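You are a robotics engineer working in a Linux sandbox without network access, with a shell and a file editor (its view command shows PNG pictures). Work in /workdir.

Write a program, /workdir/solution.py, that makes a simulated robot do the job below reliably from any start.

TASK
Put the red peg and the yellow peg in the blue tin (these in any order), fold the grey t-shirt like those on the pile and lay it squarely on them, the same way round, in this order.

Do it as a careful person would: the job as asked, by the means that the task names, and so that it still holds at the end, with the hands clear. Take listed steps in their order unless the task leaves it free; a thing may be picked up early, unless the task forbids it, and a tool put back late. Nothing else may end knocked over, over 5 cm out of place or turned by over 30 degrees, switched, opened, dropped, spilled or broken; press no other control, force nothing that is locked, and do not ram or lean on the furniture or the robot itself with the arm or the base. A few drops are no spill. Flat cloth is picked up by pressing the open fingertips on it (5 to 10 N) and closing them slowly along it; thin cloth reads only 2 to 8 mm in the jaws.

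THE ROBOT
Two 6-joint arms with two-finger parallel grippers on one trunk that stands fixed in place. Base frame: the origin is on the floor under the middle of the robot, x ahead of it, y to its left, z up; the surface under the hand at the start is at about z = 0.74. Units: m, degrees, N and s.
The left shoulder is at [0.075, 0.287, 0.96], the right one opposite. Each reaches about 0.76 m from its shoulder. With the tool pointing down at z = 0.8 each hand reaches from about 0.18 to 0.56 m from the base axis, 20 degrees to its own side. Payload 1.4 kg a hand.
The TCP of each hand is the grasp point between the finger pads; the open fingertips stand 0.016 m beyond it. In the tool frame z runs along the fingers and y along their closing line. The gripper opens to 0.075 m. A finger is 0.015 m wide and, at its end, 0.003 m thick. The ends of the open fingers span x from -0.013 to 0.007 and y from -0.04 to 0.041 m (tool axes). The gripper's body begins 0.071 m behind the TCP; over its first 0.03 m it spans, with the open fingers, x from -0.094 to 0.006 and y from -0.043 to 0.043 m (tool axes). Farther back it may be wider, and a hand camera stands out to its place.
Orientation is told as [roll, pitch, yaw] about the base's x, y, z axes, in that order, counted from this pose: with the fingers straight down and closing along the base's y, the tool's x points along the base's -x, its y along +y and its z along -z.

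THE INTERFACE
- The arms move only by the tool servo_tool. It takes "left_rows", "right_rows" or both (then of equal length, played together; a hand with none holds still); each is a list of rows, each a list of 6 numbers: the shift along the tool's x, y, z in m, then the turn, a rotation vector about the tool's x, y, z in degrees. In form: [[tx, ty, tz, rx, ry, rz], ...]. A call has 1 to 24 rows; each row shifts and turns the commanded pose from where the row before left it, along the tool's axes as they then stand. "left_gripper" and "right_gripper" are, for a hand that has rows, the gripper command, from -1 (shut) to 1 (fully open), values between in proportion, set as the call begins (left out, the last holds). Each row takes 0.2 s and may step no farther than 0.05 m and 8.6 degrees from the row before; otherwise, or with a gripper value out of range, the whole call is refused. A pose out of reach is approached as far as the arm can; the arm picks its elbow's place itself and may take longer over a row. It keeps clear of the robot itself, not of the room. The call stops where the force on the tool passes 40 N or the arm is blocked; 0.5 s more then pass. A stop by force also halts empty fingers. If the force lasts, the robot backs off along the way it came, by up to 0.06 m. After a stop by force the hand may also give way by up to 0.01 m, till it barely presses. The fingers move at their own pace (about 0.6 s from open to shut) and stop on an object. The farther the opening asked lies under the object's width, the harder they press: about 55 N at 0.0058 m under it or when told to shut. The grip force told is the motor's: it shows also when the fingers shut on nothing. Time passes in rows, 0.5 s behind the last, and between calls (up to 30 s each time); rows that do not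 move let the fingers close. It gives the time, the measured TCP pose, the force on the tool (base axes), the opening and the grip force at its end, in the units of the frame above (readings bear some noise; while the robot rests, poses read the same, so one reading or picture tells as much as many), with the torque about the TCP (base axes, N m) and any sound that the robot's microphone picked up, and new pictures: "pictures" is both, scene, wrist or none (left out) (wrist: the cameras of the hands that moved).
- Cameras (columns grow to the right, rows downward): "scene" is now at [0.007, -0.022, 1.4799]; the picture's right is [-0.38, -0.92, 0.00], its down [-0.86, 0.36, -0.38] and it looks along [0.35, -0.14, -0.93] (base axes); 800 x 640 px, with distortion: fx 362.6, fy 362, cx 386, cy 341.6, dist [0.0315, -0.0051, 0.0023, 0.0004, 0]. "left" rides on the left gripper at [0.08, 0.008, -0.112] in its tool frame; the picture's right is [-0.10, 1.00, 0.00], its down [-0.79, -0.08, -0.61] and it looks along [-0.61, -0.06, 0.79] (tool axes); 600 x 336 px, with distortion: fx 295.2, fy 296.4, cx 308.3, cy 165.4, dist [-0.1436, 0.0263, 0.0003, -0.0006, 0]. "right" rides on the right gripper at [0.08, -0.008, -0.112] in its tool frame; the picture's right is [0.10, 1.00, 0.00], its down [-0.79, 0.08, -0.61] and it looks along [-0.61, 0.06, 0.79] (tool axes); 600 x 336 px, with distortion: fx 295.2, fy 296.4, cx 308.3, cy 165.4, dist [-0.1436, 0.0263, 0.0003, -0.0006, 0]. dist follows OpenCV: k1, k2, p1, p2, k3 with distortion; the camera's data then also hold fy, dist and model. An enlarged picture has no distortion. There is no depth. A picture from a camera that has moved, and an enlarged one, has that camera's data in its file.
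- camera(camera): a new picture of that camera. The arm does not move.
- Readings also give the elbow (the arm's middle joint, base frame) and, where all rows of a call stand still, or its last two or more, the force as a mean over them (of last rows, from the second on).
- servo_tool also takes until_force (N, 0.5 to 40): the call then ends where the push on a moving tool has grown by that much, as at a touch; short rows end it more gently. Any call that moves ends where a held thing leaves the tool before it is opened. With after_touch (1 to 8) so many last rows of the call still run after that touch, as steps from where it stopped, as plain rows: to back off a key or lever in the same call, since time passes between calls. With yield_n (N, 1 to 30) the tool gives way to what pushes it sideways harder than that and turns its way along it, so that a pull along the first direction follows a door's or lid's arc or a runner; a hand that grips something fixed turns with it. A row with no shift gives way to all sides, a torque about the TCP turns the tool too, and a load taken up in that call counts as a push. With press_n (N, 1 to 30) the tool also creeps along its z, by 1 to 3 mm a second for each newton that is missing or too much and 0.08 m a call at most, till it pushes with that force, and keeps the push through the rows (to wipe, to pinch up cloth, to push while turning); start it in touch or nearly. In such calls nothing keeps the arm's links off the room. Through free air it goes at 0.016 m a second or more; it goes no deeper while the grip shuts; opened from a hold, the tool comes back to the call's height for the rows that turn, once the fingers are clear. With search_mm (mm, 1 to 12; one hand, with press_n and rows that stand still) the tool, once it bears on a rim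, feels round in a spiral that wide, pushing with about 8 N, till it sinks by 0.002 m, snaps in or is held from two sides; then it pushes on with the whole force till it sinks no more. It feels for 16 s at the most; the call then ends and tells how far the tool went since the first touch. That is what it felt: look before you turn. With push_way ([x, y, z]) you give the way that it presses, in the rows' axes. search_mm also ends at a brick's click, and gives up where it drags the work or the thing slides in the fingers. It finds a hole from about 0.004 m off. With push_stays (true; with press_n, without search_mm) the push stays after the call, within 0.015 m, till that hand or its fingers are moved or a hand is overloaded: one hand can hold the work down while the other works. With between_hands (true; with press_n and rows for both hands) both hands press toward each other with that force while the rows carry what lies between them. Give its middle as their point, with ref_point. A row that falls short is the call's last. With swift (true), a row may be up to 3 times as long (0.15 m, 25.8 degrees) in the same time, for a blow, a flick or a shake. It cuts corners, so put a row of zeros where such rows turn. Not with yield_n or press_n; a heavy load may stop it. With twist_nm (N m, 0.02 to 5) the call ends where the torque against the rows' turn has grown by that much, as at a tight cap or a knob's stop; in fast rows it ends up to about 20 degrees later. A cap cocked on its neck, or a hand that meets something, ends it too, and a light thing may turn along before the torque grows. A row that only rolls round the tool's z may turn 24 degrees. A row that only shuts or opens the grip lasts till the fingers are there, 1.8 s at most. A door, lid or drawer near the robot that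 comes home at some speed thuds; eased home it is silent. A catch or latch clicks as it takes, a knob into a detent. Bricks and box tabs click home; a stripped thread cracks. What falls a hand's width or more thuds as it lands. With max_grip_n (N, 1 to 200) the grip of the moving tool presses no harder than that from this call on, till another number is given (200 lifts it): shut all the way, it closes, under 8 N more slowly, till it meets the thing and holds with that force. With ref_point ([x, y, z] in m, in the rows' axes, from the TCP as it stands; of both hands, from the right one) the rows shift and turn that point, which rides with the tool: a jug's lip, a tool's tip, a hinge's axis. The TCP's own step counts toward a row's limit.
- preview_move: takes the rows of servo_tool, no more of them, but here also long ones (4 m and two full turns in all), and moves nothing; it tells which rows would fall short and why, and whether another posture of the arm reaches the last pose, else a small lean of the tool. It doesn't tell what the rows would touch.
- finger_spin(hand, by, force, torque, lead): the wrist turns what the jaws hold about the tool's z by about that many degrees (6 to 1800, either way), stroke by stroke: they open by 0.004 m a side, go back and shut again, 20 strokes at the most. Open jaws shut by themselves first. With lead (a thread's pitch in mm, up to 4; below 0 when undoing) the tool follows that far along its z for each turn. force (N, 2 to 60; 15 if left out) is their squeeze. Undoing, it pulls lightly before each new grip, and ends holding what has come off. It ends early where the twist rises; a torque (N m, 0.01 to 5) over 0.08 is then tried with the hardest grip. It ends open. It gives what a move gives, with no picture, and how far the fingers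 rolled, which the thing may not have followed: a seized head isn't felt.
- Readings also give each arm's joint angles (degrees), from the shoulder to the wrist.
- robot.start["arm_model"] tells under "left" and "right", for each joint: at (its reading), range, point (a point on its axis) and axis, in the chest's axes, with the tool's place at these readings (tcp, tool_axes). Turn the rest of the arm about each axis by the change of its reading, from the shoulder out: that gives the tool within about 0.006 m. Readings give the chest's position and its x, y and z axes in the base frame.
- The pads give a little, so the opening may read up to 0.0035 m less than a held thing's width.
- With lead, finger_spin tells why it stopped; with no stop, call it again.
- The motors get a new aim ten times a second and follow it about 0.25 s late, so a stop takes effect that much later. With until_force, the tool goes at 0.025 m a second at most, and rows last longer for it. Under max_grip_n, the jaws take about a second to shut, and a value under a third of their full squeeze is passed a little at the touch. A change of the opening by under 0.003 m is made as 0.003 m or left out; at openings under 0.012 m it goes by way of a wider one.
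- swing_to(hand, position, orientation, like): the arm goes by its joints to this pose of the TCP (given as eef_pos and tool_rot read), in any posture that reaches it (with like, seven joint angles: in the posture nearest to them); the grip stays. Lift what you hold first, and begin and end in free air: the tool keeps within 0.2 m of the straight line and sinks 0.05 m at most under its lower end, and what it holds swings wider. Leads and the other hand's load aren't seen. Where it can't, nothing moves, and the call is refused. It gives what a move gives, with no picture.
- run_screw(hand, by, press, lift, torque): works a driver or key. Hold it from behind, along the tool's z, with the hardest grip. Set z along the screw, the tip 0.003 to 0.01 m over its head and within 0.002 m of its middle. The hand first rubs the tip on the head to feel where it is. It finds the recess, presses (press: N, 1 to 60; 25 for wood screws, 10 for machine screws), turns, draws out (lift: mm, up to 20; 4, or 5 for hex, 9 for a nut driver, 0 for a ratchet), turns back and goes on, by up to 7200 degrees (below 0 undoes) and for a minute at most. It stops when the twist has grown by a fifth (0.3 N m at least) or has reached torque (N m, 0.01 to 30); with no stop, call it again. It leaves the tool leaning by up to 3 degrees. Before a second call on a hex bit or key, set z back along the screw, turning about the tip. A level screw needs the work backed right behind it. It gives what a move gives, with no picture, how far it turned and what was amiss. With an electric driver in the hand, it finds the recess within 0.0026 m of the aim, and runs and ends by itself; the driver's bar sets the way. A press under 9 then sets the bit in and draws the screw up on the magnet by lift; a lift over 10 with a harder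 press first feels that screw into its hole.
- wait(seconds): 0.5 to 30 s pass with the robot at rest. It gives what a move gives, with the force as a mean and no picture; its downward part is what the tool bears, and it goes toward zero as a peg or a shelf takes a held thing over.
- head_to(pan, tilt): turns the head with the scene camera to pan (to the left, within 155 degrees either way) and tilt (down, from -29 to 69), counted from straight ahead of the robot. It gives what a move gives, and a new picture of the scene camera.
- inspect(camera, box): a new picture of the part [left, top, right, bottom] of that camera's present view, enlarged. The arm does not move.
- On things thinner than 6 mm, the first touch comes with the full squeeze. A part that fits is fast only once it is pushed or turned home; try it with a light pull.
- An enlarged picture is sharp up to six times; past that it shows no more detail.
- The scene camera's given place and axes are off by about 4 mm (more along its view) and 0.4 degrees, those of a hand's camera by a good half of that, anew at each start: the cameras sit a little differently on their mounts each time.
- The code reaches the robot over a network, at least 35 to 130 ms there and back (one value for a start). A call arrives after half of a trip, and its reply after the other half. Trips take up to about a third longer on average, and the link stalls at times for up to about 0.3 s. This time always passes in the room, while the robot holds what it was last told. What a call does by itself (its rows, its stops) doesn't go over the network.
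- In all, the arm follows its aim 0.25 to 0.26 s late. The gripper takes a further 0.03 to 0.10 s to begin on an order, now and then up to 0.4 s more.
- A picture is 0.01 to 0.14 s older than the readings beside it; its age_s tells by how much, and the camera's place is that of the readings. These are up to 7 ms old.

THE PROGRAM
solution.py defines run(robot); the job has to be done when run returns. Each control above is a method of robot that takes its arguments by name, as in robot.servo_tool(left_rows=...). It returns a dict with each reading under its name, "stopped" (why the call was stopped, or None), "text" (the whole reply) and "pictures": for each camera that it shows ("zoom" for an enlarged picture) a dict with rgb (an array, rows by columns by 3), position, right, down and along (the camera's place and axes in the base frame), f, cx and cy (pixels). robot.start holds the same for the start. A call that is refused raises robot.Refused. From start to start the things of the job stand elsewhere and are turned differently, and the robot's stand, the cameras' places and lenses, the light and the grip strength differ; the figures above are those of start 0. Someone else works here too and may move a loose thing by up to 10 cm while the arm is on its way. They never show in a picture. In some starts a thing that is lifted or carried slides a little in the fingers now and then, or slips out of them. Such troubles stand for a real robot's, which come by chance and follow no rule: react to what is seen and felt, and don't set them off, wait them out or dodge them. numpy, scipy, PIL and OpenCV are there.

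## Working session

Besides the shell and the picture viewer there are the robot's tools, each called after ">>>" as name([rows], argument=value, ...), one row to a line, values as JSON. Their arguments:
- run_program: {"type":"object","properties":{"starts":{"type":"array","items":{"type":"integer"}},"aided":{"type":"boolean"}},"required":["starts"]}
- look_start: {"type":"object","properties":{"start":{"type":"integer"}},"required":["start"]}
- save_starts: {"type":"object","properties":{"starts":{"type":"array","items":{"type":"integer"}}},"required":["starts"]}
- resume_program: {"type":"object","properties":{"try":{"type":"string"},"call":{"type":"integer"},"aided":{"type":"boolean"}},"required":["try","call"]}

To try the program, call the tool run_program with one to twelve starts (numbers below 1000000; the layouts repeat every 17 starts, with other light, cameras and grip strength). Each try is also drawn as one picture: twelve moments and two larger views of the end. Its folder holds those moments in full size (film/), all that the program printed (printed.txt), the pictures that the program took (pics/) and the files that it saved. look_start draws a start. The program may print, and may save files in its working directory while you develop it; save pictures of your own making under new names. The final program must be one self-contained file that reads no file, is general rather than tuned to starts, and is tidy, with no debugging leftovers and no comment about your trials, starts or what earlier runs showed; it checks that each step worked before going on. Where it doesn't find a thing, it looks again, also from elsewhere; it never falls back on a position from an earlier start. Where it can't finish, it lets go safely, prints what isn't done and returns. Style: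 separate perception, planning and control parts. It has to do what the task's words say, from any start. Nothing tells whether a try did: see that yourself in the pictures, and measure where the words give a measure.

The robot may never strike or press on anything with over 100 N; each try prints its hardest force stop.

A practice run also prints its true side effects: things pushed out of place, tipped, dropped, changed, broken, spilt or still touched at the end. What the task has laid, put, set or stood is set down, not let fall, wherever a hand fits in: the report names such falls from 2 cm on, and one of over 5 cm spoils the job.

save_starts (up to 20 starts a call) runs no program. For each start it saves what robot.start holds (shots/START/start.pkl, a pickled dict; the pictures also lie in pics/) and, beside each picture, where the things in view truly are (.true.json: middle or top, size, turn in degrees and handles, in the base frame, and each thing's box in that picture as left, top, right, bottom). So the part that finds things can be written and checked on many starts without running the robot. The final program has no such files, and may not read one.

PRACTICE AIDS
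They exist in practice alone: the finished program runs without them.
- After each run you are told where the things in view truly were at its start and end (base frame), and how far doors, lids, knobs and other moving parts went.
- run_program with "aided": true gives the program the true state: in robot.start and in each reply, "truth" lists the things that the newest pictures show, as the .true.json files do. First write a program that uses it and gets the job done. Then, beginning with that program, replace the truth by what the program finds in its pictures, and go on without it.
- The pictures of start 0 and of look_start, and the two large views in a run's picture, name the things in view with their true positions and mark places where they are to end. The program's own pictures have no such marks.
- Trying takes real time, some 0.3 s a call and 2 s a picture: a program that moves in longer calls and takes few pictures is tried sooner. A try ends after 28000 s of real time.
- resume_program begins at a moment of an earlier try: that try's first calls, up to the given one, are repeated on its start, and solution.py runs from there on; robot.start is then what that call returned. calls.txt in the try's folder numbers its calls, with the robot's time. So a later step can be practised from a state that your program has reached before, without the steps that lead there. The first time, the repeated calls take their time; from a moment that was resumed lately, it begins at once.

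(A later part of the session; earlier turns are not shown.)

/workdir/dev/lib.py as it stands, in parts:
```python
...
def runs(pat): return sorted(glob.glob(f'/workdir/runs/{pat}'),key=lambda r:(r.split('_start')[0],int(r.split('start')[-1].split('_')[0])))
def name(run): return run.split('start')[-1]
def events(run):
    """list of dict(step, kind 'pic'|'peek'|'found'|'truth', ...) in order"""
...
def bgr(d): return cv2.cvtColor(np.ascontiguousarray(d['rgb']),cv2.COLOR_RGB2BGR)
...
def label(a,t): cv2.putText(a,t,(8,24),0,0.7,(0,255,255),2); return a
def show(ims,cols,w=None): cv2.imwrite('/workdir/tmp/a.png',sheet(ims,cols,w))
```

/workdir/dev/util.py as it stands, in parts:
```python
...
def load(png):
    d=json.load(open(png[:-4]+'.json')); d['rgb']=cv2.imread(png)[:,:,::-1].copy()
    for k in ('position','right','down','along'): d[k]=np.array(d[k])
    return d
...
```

View /workdir/tmp/a.png

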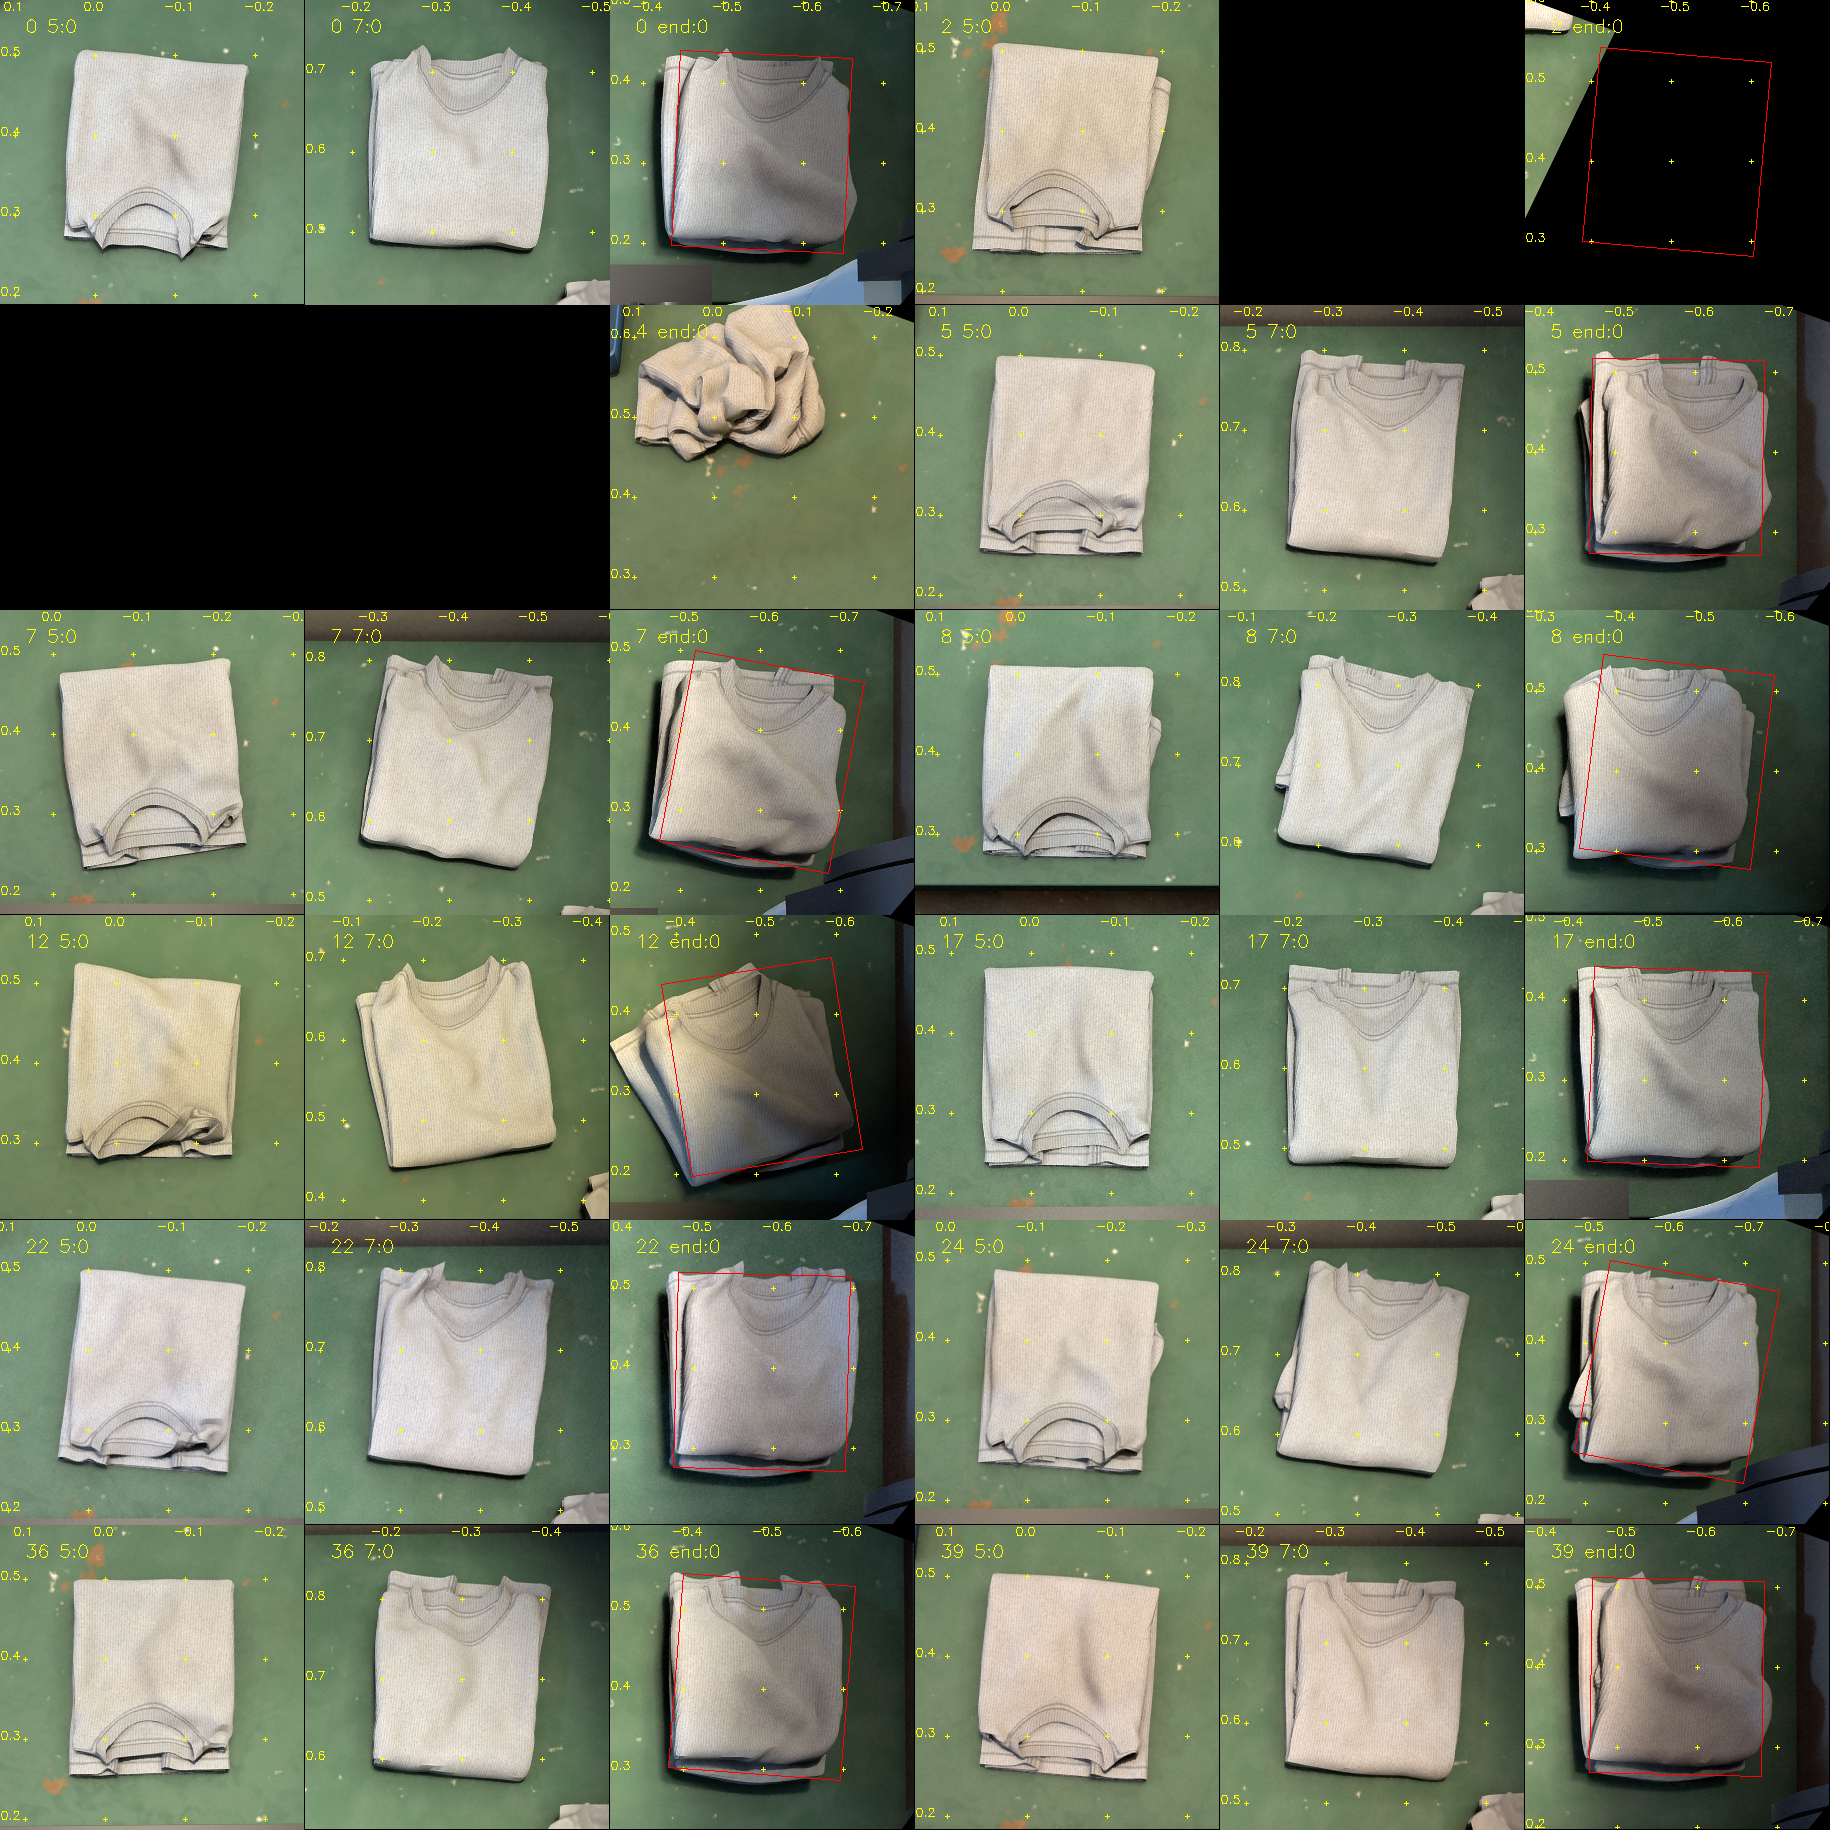

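View /workdir/tmp/b.png

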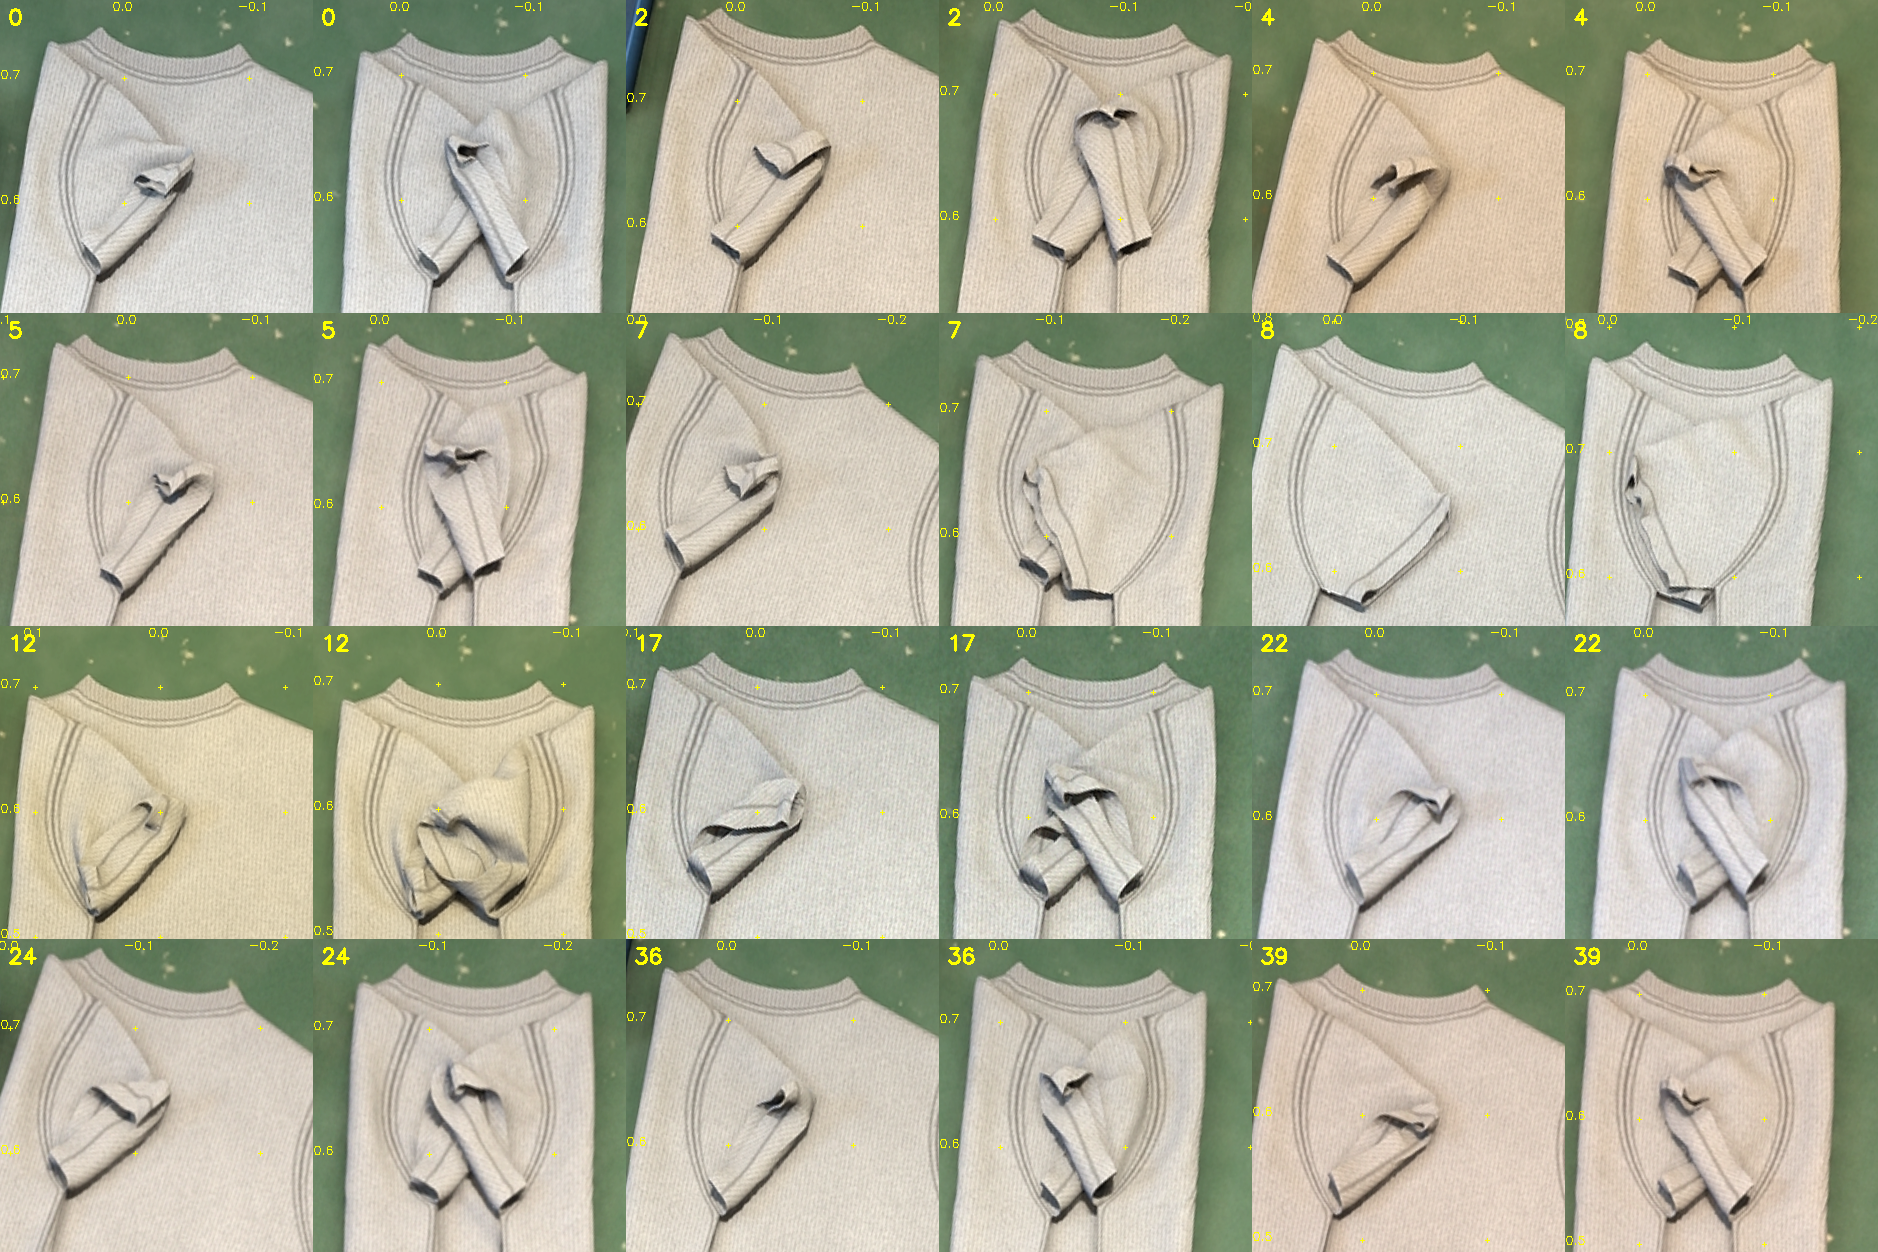

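```bash
cd /workdir && cat > dev/peeks.py <<'EOF'
exec(open('/workdir/dev/lib.py').read())
# peeks.py PAT names(comma) width cols [starts]
ims=[]; W=int(sys.argv[3])
for r in runs(sys.argv[1]):
    if len(sys.argv)>5 and name(r) not in sys.argv[5:]: continue
    for e in events(r):
        if e['peek'] and e['peek']['name'] in sys.argv[2].split(','):
            a=bgr(load(e['file'])); a=np.uint8(np.clip(a*(235./np.percentile(a,99.3)),0,255))
            ims.append(label(cv2.resize(a,(W,int(W*a.shape[0]/a.shape[1])),interpolation=cv2.INTER_AREA),name(r)))
show(ims,int(sys.argv[4]))
EOF
python dev/peeks.py '045_start*' hanging 500 4; sed -n '/^== 4/,/^== end/p' runs/045_start4/log.txt | grep -v "      T\|      d" | cut -c1-175 | head -75
```

```text
== 4 fold its shoulders over; after call 100; tin=Box([0.6131 0.1646],-5.2,[0.104 0.094]) shirt=Frame([ 0.2397 -0.0502],-1.6) bundle=Box([ 0.4706 -0.0461],0.0,[0.477 0.206]) p
101  168.5 servo l24 [0.342 0.341 0.952] [ 13.   5. -10.] F[ 2. -0. -1.] w24.4 g0 r24 [ 0.219 -0.572  0.95 ] [-59.  19.  -1.] F[-0. -2.  0.] w23.8 g0 
102  170.3 servo l6 [0.258 0.42  0.986] [20. 10. -0.] F[2. 0. 0.] w24.4 g0 r6 [ 0.063 -0.57   0.979] [-89.  11.  -1.] F[ 0. -0. -1.] w23.8 g0 
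103    0.0 inspe pic:zoom 
   > find_bundle: (Box([ 0.4764 -0.0539],-1.3,[0.4765 0.2024]), Outline(area 0.0935))
104  176.3 servo r24 [ 0.358 -0.044  0.858] [ 0. -9.  1.] F[-3. -1. -0.] w74.8 g0 
105  177.3 servo r2 [ 0.351 -0.048  0.782] [ -0. -11.  -0.] F[-1.  0.  1.] w74.8 g0 
106  178.9 servo r5 [ 0.361 -0.049  0.743] [ -2. -10.   0.] F[ 1.  0. 10.] w74.8 g0 P 
107  179.9 servo r2 [ 0.362 -0.049  0.743] [ -2. -10.   0.] F[ 1.  1. 11.] w74.8 g0 P 
108  183.4 servo r14 [ 0.249 -0.052  0.745] [-1. -9. -0.] F[3. 0. 6.] w74.8 g0 P 
109  184.8 servo r4 [ 0.251 -0.047  0.808] [-1. -8.  1.] F[ 0.  0. -2.] w74.8 g0 
110  190.3 servo r24 [ 0.121 -0.566  0.962] [-82.   9.  -1.] F[-0. -1. -0.] w74.8 g0 
111  191.5 servo r3 [ 0.065 -0.571  0.971] [-89.  10.  -1.] F[ 0.  0. -1.] w74.8 g0 
112    0.0 inspe pic:zoom 
   > find_bundle: (Box([ 0.3706 -0.0606],-4.2,[0.4734 0.1997]), Outline(area 0.0828))
113  196.9 servo l22 [0.592 0.002 0.796] [-66.  41.  -4.] F[-0. -1.  1.] w36.2 g0 
114    0.0 camer pic:left 
   > fit [-9. -3. -3.] [ 3.1  0.2 -0.9] 122 0.93
115  198.2 servo l3 [0.618 0.002 0.767] [-68.  47.  -2.] F[-5.  2.  1.] w36.2 g0 
116  199.3 servo l2 [0.618 0.002 0.767] [-68.  48.  -3.] F[-6.  2.  0.] w36.2 g0 
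117  200.3 servo l2 [0.613 0.003 0.763] [-67.  47.  -4.] F[ 4. -1.  0.] w36.2 g0 
118  201.7 servo l4 [0.611 0.005 0.748] [-67.  47.  -4.] F[-4.  2.  6.] w36.2 g0 P 
119  202.7 servo l2 [0.611 0.005 0.747] [-67.  47.  -4.] F[-5.  2.  8.] w36.2 g0 P 
120  204.0 servo l1 [0.613 0.005 0.747] [-66.  47.  -4.] F[ 2. -1.  9.] w12.2 g0 P 
121  205.0 servo l1 [0.613 0.005 0.747] [-67.  47.  -4.] F[ 2. -1. 10.] w1.7 g52 
122  210.8 servo r24 [ 0.589 -0.231  0.874] [54. 29.  1.] F[-4.  2. -0.] w35.7 g0 
123  212.4 servo r5 [ 0.594 -0.131  0.803] [68. 30.  3.] F[0. 0. 1.] w35.7 g0 
124    0.0 camer pic:right 
   > fit [-11.   0.  -2.] [-1.9 -2.1  1.2] 95 0.81
125  213.8 servo r3 [ 0.616 -0.135  0.766] [66. 35.  2.] F[-0.  0.  1.] w35.7 g0 
126  214.8 servo r2 [ 0.61  -0.135  0.76 ] [64. 35.  4.] F[ 4.  0. -1.] w35.7 g0 
127  216.3 servo r4 [ 0.613 -0.135  0.747] [64. 36.  3.] F[-1. -0.  1.] w35.7 g0 P 
128  217.3 servo r2 [ 0.612 -0.134  0.742] [64. 36.  3.] F[-0. -1.  1.] w35.7 g0 P 
129  218.3 servo r2 [ 0.613 -0.132  0.739] [63. 36.  4.] F[-2. -1.  6.] w36.0 g0 P 
130  219.5 servo r1 [ 0.614 -0.129  0.739] [63. 37.  4.] F[-2.  0.  6.] w12.2 g2 P 
131  225.2 servo r1 [ 0.616 -0.128  0.739] [63. 37.  4.] F[-1. -1.  6.] w3.8 g9 
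132  228.0 servo l10 [0.622 0.002 0.951] [-74.  47.  15.] F[ 0. -0. -2.] w1.7 g50 r10 [ 0.614 -0.133  0.942] [ 66.  38. -11.] F[ 0.  2. -1.] w3.5 g6 
133  228.9 servo l1 [0.629 0.    0.973] [-76.  49.  18.] F[ 1. -2. -0.] w1.7 g51 r1 [ 0.619 -0.137  0.956] [ 66.  40. -13.] F[-0.  0. -1.] w3.5 g7 
134    0.0 inspe pic:zoom 
   > find_hem: Frame([ 0.2747 -0.0607],-3.0)
135    0.0 inspe pic:zoom 
PEEK {'name': 'hanging', 'call': 135, 'pose': {'left': (0.6205, -0.0033, 0.9685, -75.8, 49.1, 17.7), 'right': (0.6076, -0.1371, 0.9595, 65.6, 39.5, -12.5)}, 'w': {'left': 0.00
136  233.6 servo l17 [0.32  0.005 0.759] [-91.  25.  16.] F[-1. -1.  2.] w1.4 g51 r17 [ 0.324 -0.125  0.748] [ 87.  26. -18.] F[ 1. -0.  3.] w3.8 g8 
137  234.5 servo l1 [0.325 0.004 0.757] [-93.  25.  18.] F[-0.  1.  2.] w1.4 g51 r1 [ 0.326 -0.126  0.748] [ 88.  26. -19.] F[1. 2. 1.] w3.8 g8 
138    0.0 inspe pic:zoom 
   > find_far_fold: [0.25   0.2384]
139  236.0 servo l4 [0.291 0.009 0.756] [-94.  24.  19.] F[0. 0. 1.] w0.0 g36 r4 [ 0.315 -0.127  0.749] [ 89.  25. -20.] F[ 1. -0.  2.] w3.8 g8 stopped in row 4 (left hand): t
PRINT While trying to fold its shoulders over: the shirt slipped out of the left hand.
140  237.1 servo l1 [0.292 0.007 0.756] [-94.  25.  19.] F[-1.  2.  0.] w40.0 g0 
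141  238.6 servo l4 [0.294 0.005 0.824] [-95.  26.  19.] F[ 0.  0. -1.] w40.0 g0 
142  239.4 servo r1 [ 0.317 -0.126  0.749] [ 89.  26. -20.] F[1. 0. 2.] w3.8 g8 
143  240.4 servo r1 [ 0.317 -0.127  0.749] [ 89.  26. -20.] F[-2. -1.  2.] w39.7 g0 
144  241.9 servo r4 [ 0.32  -0.124  0.816] [ 89.  26. -21.] F[-1. -0. -2.] w39.7 g0 
145  247.4 servo l24 [0.262 0.412 0.981] [14. 11.  2.] F[ 1.  0. -2.] w40.0 g0 r24 [ 0.09  -0.571  0.97 ] [-80.  12.  -3.] F[ 1.  3. -2.] w39.7 g0 
146  248.4 servo l2 [0.25  0.422 0.987] [19. 10.  1.] F[-1. -0. -2.] w40.0 g0 r2 [ 0.066 -0.572  0.975] [-87.  11.  -2.] F[ 0.  3. -2.] w39.7 g0 
147    0.0 inspe pic:zoom 
   > find_bundle: (Box([ 0.3933 -0.072 ],-6.4,[0.4734 0.2071]), Outline(area 0.0517))
148  253.6 servo l21 [0.516 0.005 0.803] [-78.  24.  -3.] F[ 0. -0.  1.] w36.0 g0 
149    0.0 camer pic:left 
   > fit [-0. -0.  0.] [0. 0. 0.] 83 0.12
150  255.0 servo l3 [ 0.523 -0.001  0.771] [-80.  26.  -3.] F[-6.  2.  0.] w36.0 g0 
151  256.0 servo l2 [0.519 0.003 0.765] [-80.  25.  -3.] F[-2.  1.  0.] w36.0 g0 
152  257.4 servo l4 [0.519 0.002 0.753] [-80.  25.  -3.] F[-1. -1.  0.] w36.0 g0 P 
153  258.5 servo l2 [0.52  0.002 0.749] [-80.  26.  -3.] F[ 0. -0.  3.] w36.0 g0 P 
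154  259.5 servo l2 [0.519 0.001 0.747] [-80.  26.  -4.] F[-0.  1.  6.] w36.0 g0 P 
155  260.7 servo l1 [ 0.517 -0.003  0.746] [-80.  27.  -4.] F[ 1. -1. 11.] w11.0 g5 P 
156  261.7 servo l1 [ 0.518 -0.003  0.747] [-80.  27.  -4.] F[-6.  2.  7.] w5.5 g36 
157  267.2 servo r24 [ 0.508 -0.209  0.866] [59. 25.  1.] F[-3. -1.  0.] w35.7 g0 
158  268.4 servo r3 [ 0.503 -0.174  0.8  ] [65. 24.  3.] F[-0.  0.  0.] w35.7 g0 
159    0.0 camer pic:right 
   > fit [-2. -1. -3.] [-3.1 -0.8  3.8] 83 0.84
160  269.8 servo r3 [ 0.51  -0.17   0.765] [67. 25.  3.] F[-2. -1.  1.] w35.7 g0 
161  270.8 servo r2 [ 0.508 -0.169  0.764] [67. 25.  3.] F[-2. -0.  1.] w35.7 g0 
162  272.2 servo r4 [ 0.504 -0.17   0.744] [67. 25.  4.] F[-1. -0.  1.] w35.7 g0 P 
163  273.2 servo r2 [ 0.504 -0.17   0.741] [67. 25.  4.] F[-1. -2.  7.] w35.7 g0 P 
```

View /workdir/tmp/a.png

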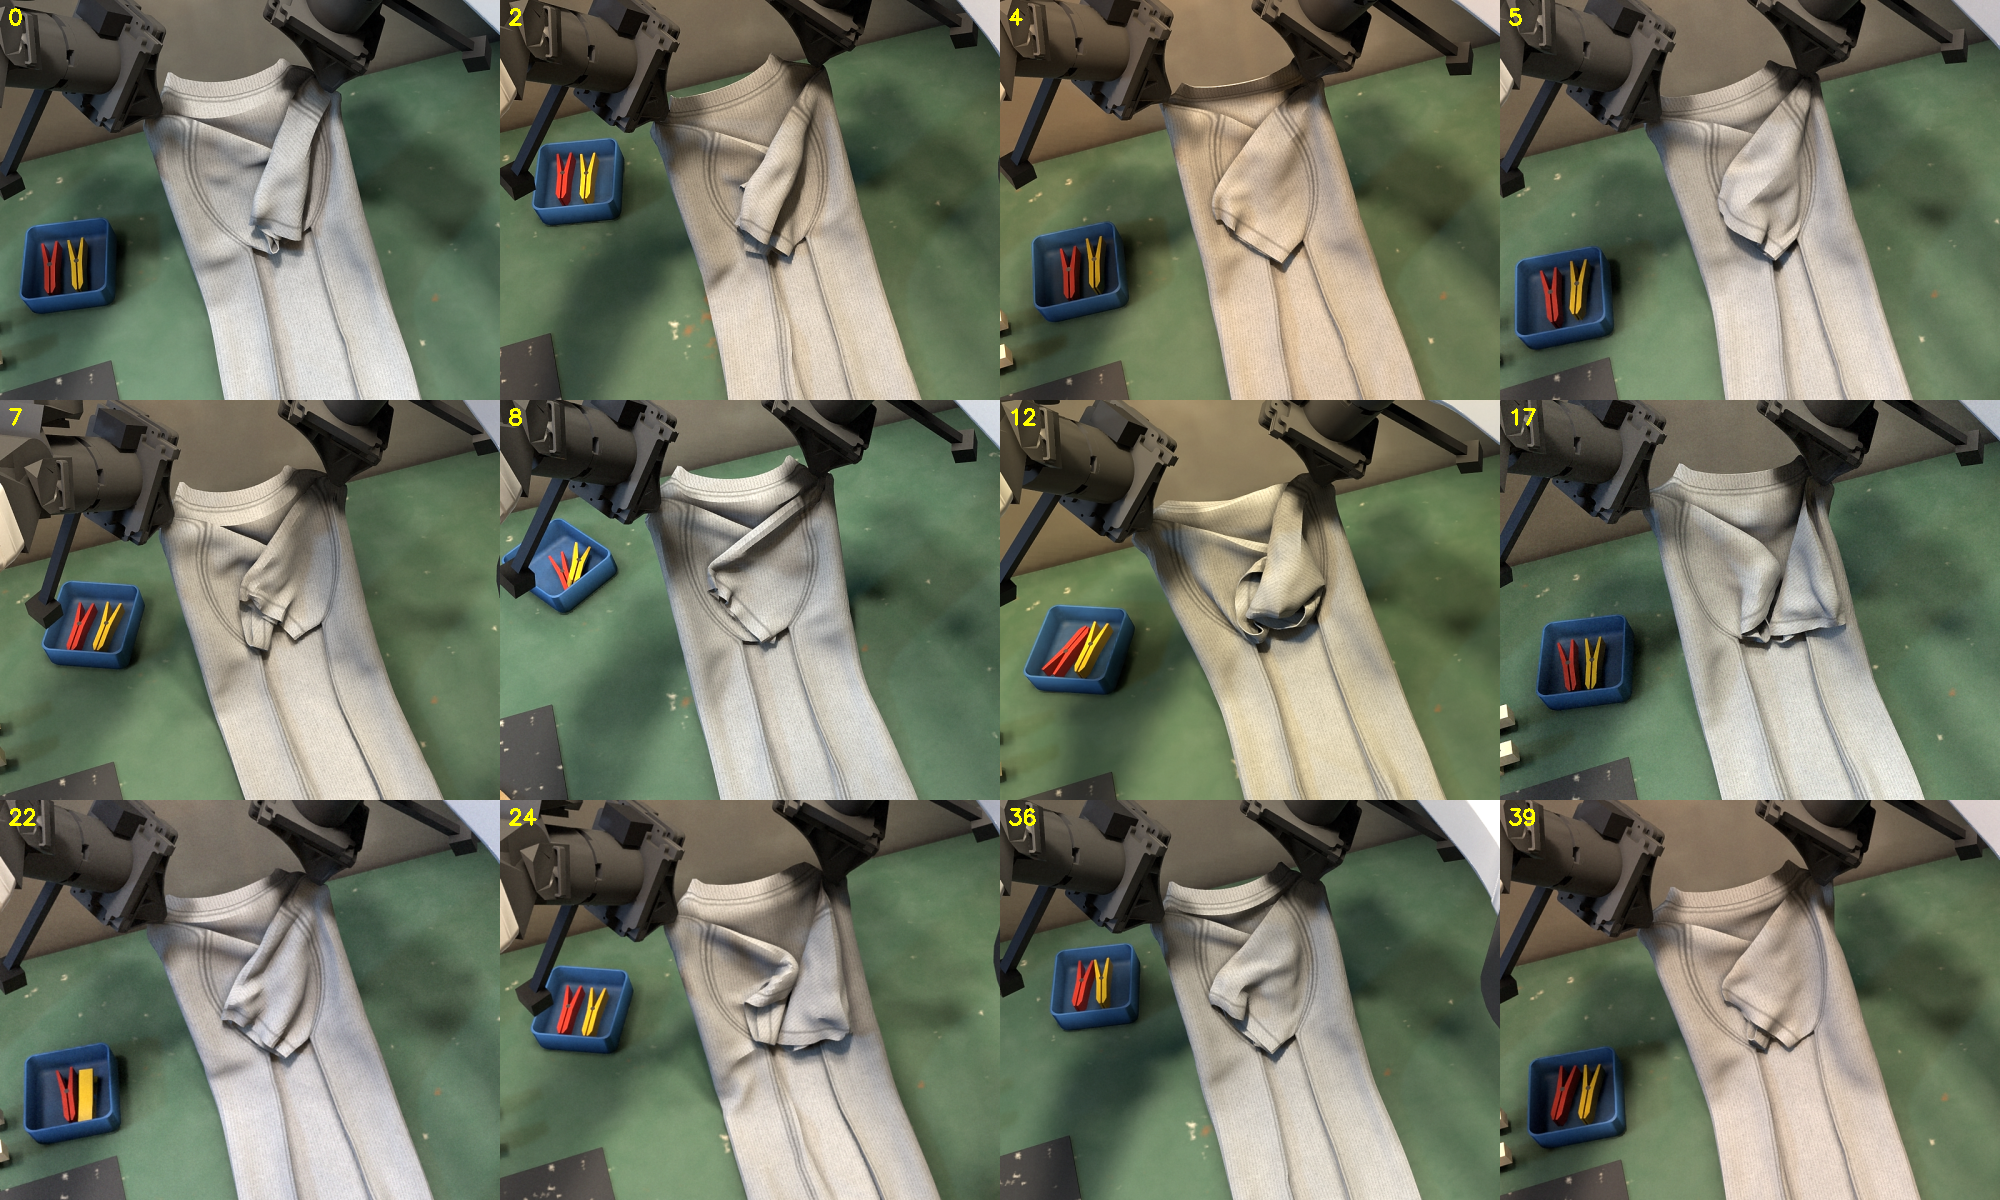

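```bash
cd /workdir && wc -l src/*.py && cat src/1_base.py && cat dev/cfg.py
```

```text
  193 src/1_base.py
  487 src/2_see.py
  502 src/3_plan.py
  187 src/4_act.py
  306 src/5_job.py
 1675 total
"""Put two pegs in a tin, fold a t-shirt like those on a pile and lay it on the pile.

The shirt lies face down with its collar away from the robot. Its sides are folded in and its
shoulders are folded over onto its hem, which leaves it face up. It is then turned round on the
table, slid beside the pile and drawn onto the pile by one corner.

Lengths are in m, angles in degrees and forces in N. A garment's own frame has u towards the
collar and v to the left of that.
"""
import re
from contextlib import suppress
from dataclasses import dataclass

import cv2
import numpy as np
from scipy import ndimage
from scipy.optimize import least_squares
from scipy.spatial.transform import Rotation

# ======================================================================================
# The things and the robot
# ======================================================================================

TABLE = 0.74
LAYER = 0.003                              # one thickness of the shirt
PEG_SIZE = np.array([0.076, 0.02, 0.016])
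TIN_INSIDE = np.array([0.104, 0.094])
TIN_WALL, TIN_FLOOR, TIN_RIM = 0.003, 0.744, 0.775
FOLDED_SIZE = np.array([0.244, 0.215])
PILE_TOP = 0.781
# The left half of the flat shirt, from the hem's corner round the sleeve to the collar.
HALF_SHIRT = np.array([(0, 0.182), (0.288, 0.182), (0.276, 0.216), (0.376, 0.279),
                       (0.386, 0.273), (0.444, 0.169), (0.481, 0.073), (0.495, 0.057),
                       (0.481, 0.03), (0.477, 0)])
SHIRT_LENGTH = HALF_SHIRT[:, 0].max()
NECK = HALF_SHIRT[-1, 0]

SIDE = {"left": 1, "right": -1}
OTHER = {"left": "right", "right": "left"}
SHOULDER = {hand: np.array([0.06, 0.3 * side, 0.96]) for hand, side in SIDE.items()}
PLATE_FRONT, PLATE_TOP, PLATE_HALF_WIDTH = 0.165, 0.877, 0.49    # the space kept round the arms' plate
FULL_OPENING = 0.075
FINGERTIP = np.array([-0.003, 0, 0.016])   # in the tool frame
TOOL_DOWN = np.diag([-1.0, 1.0, -1.0])


class Setback(Exception):
    """A step did not work."""


class Slip(Setback):
    """Cloth has slipped out of a hand."""


# ======================================================================================
# Geometry
# ======================================================================================

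def wrap(angle, period=360):
    return (angle + period / 2) % period - period / 2


def heading(vector):
    return float(np.degrees(np.arctan2(vector[1], vector[0])))


def direction(angle):
    return np.array([np.cos(np.radians(angle)), np.sin(np.radians(angle))])


def distance(a, b):
    """Distance between two points, seen from above."""
    return float(np.hypot(a[0] - b[0], a[1] - b[1]))


def at_height(points, z):
    points = np.asarray(points, float)[..., :2]
    return np.concatenate([points, np.full(points.shape[:-1] + (1,), z)], axis=-1)


def signed_distance(polygon, points):
    """Distances of points from a polygon's outline, negative inside it."""
    edges = np.roll(polygon, -1, axis=0) - polygon
    spokes = np.reshape(points, (-1, 1, 2)) - polygon
    along = np.clip((spokes * edges).sum(-1) / ((edges ** 2).sum(-1) + 1e-18), 0, 1)
    gaps = np.linalg.norm(spokes - along[..., None] * edges, axis=-1).min(axis=1)
    straddles = (spokes[..., 1] < 0) != (spokes[..., 1] < edges[:, 1])
    leftward = edges[:, 0] * spokes[..., 1] > edges[:, 1] * spokes[..., 0]
    inside = (straddles & (leftward == (edges[:, 1] > 0))).sum(axis=1) % 2 == 1
    return np.where(inside, -gaps, gaps)


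def along_sides(polygon, spacing=0.003):
    """Points all round a polygon."""
    return np.vstack([np.linspace(a, b, 1 + int(distance(a, b) / spacing), endpoint=False)
                      for a, b in zip(polygon, np.roll(polygon, -1, axis=0))])


def robust_fit(misfit, guess, spread, scales):
    """Parameters within about spread of guess that make most of misfit's values small."""
    guess, spread = np.asarray(guess, float), np.asarray(spread, float)
    step = np.zeros(len(guess))
    for scale in scales:
        def residuals(step):
            errors = misfit(guess + step * spread) / scale
            return np.r_[0.6 * np.sign(errors) * np.sqrt(np.log1p(errors ** 2)), step]
        step = least_squares(residuals, step, xtol=1e-4, ftol=1e-4, max_nfev=40).x
    return guess + step * spread


@dataclass(frozen=True)
class Frame:
    """A place and a direction on the table."""
    origin: np.ndarray
    yaw: float

    @property
    def axes(self):
        return np.array([direction(self.yaw), direction(self.yaw + 90)])

    def to_base(self, points):
        return self.origin + np.asarray(points, float) @ self.axes

    def to_own(self, points):
        return (np.asarray(points, float)[..., :2] - self.origin) @ self.axes.T


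@dataclass(frozen=True)
class Box(Frame):
    """A rectangle on the table, with its origin in the middle."""
    size: np.ndarray

    def corner(self, signs):
        return self.to_base(np.multiply(signs, self.size) / 2)

    @property
    def polygon(self):
        return self.corner([(1, 1), (-1, 1), (-1, -1), (1, -1)])


def tool_axes(yaw, tilt=0.0, roll=0.0):
    """The tool's axes. Tilt points the fingers along yaw, roll points them to the left of it."""
    angles = np.stack(np.broadcast_arrays(roll, np.negative(tilt), yaw), axis=-1)
    return Rotation.from_euler("xyz", angles, degrees=True).as_matrix() @ TOOL_DOWN


def tip_offset(axes):
    """From the TCP to the middle of the fingertips, at the height of their lower edge."""
    return axes @ FINGERTIP - 0.01 * np.abs(axes[..., 2, :1]) * [0, 0, 1]


@dataclass(frozen=True)
class Pose:
    """Where a hand's fingertips are and how its tool is turned."""
    tip: np.ndarray
    axes: np.ndarray

    @property
    def tcp(self):
        return self.tip - tip_offset(self.axes)

    @property
    def angles(self):
        """Yaw, tilt and roll."""
        roll, pitch, yaw = Rotation.from_matrix(self.axes @ TOOL_DOWN).as_euler("xyz", degrees=True)
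        return np.array([yaw, -pitch, roll])

    def shifted(self, shift):
        return Pose(self.tip + shift, self.axes)

    def raised(self, height):
        return self.shifted([0, 0, height])

    def turn_to(self, other):
        """The rotation vector, about the tool's axes, that gives the other pose's axes."""
        return Rotation.from_matrix(self.axes.T @ other.axes).as_rotvec(degrees=True)

    def towards(self, other, share):
        turn = Rotation.from_rotvec(self.turn_to(other) * share, degrees=True).as_matrix()
        return Pose(self.tip + (other.tip - self.tip) * share, self.axes @ turn)


def shirt_polygon(folds):
    """The shirt's outline; folds tells, for each side that is folded in, how wide it is at hem and shoulder."""
    def half(fold):
        if fold is None:
            return HALF_SHIRT
        shoulder = np.interp(fold[1], HALF_SHIRT[:3:-1, 1], HALF_SHIRT[:3:-1, 0])
        return np.vstack([(0, fold[0]), (shoulder, fold[1]), HALF_SHIRT[6:]])

    return np.vstack([half(folds.get("left")), half(folds.get("right"))[-2::-1] * [1, -1]])


TRACE="find_flat_shirt find_half_folded_shirt find_lifted_shirt find_held_fold dragged_spots find_bundle find_pile find_hem find_far_fold plan_work_place tin_from_hand peg_in_hand"
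WATCH=("grey t-shirt","folded grey t-shirt")
STEPS=range(8)
V={}
ORDER=[0,12,39,8, 4,22,36,7, 5,17,2,24]
def SETUP(job):
    import dataclasses
    i=ORDER.index(which(job)); k=i//4
    grip,yaw=[((0.378,0.266),-18),((0.381,0.262),-38),((0.3866,0.2596),-45)][k]
    for side in SIDE: SIDE_HOLDS[side][side]=dataclasses.replace(SLEEVE_HOLD,grip=np.array(grip),pinching=(yaw,22,0))
    V.update(bias=5,h=[(0.054,0.085),(0.1,0.12)][i%2])
    log("variant",k,i%2)
def FINISH(job): job.bundle and job.eyes.close_up(job.bundle.origin,0.28)
def plain(v):
    if isinstance(v,dict): return {k:plain(x) for k,x in v.items()}
    if isinstance(v,Frame): return (*np.round(v.origin,4).tolist(),round(float(v.yaw),2))
    if isinstance(v,Pose): return (*np.round(v.tip,4).tolist(),*np.round(v.angles,1).tolist())
    if isinstance(v,np.ndarray): return np.round(v,4).tolist()
    if isinstance(v,(tuple,list)): return [plain(x) for x in v]
    if isinstance(v,np.floating): return float(v)
    return v
def PEEK(job,name,place,radius,info):
    job.eyes.close_up(place,radius); n=job.arms.robot.n
    log("PEEK",repr(dict(name=name,call=n,**plain(info),pose={h:plain(job.arms.pose(h)) for h in SIDE},w={h:job.arms.opening(h) for h in SIDE})))
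    if name in("arc","onpile"):
        for h in SIDE:
            if job.arms.holds(h): job.arms.look(h)
```

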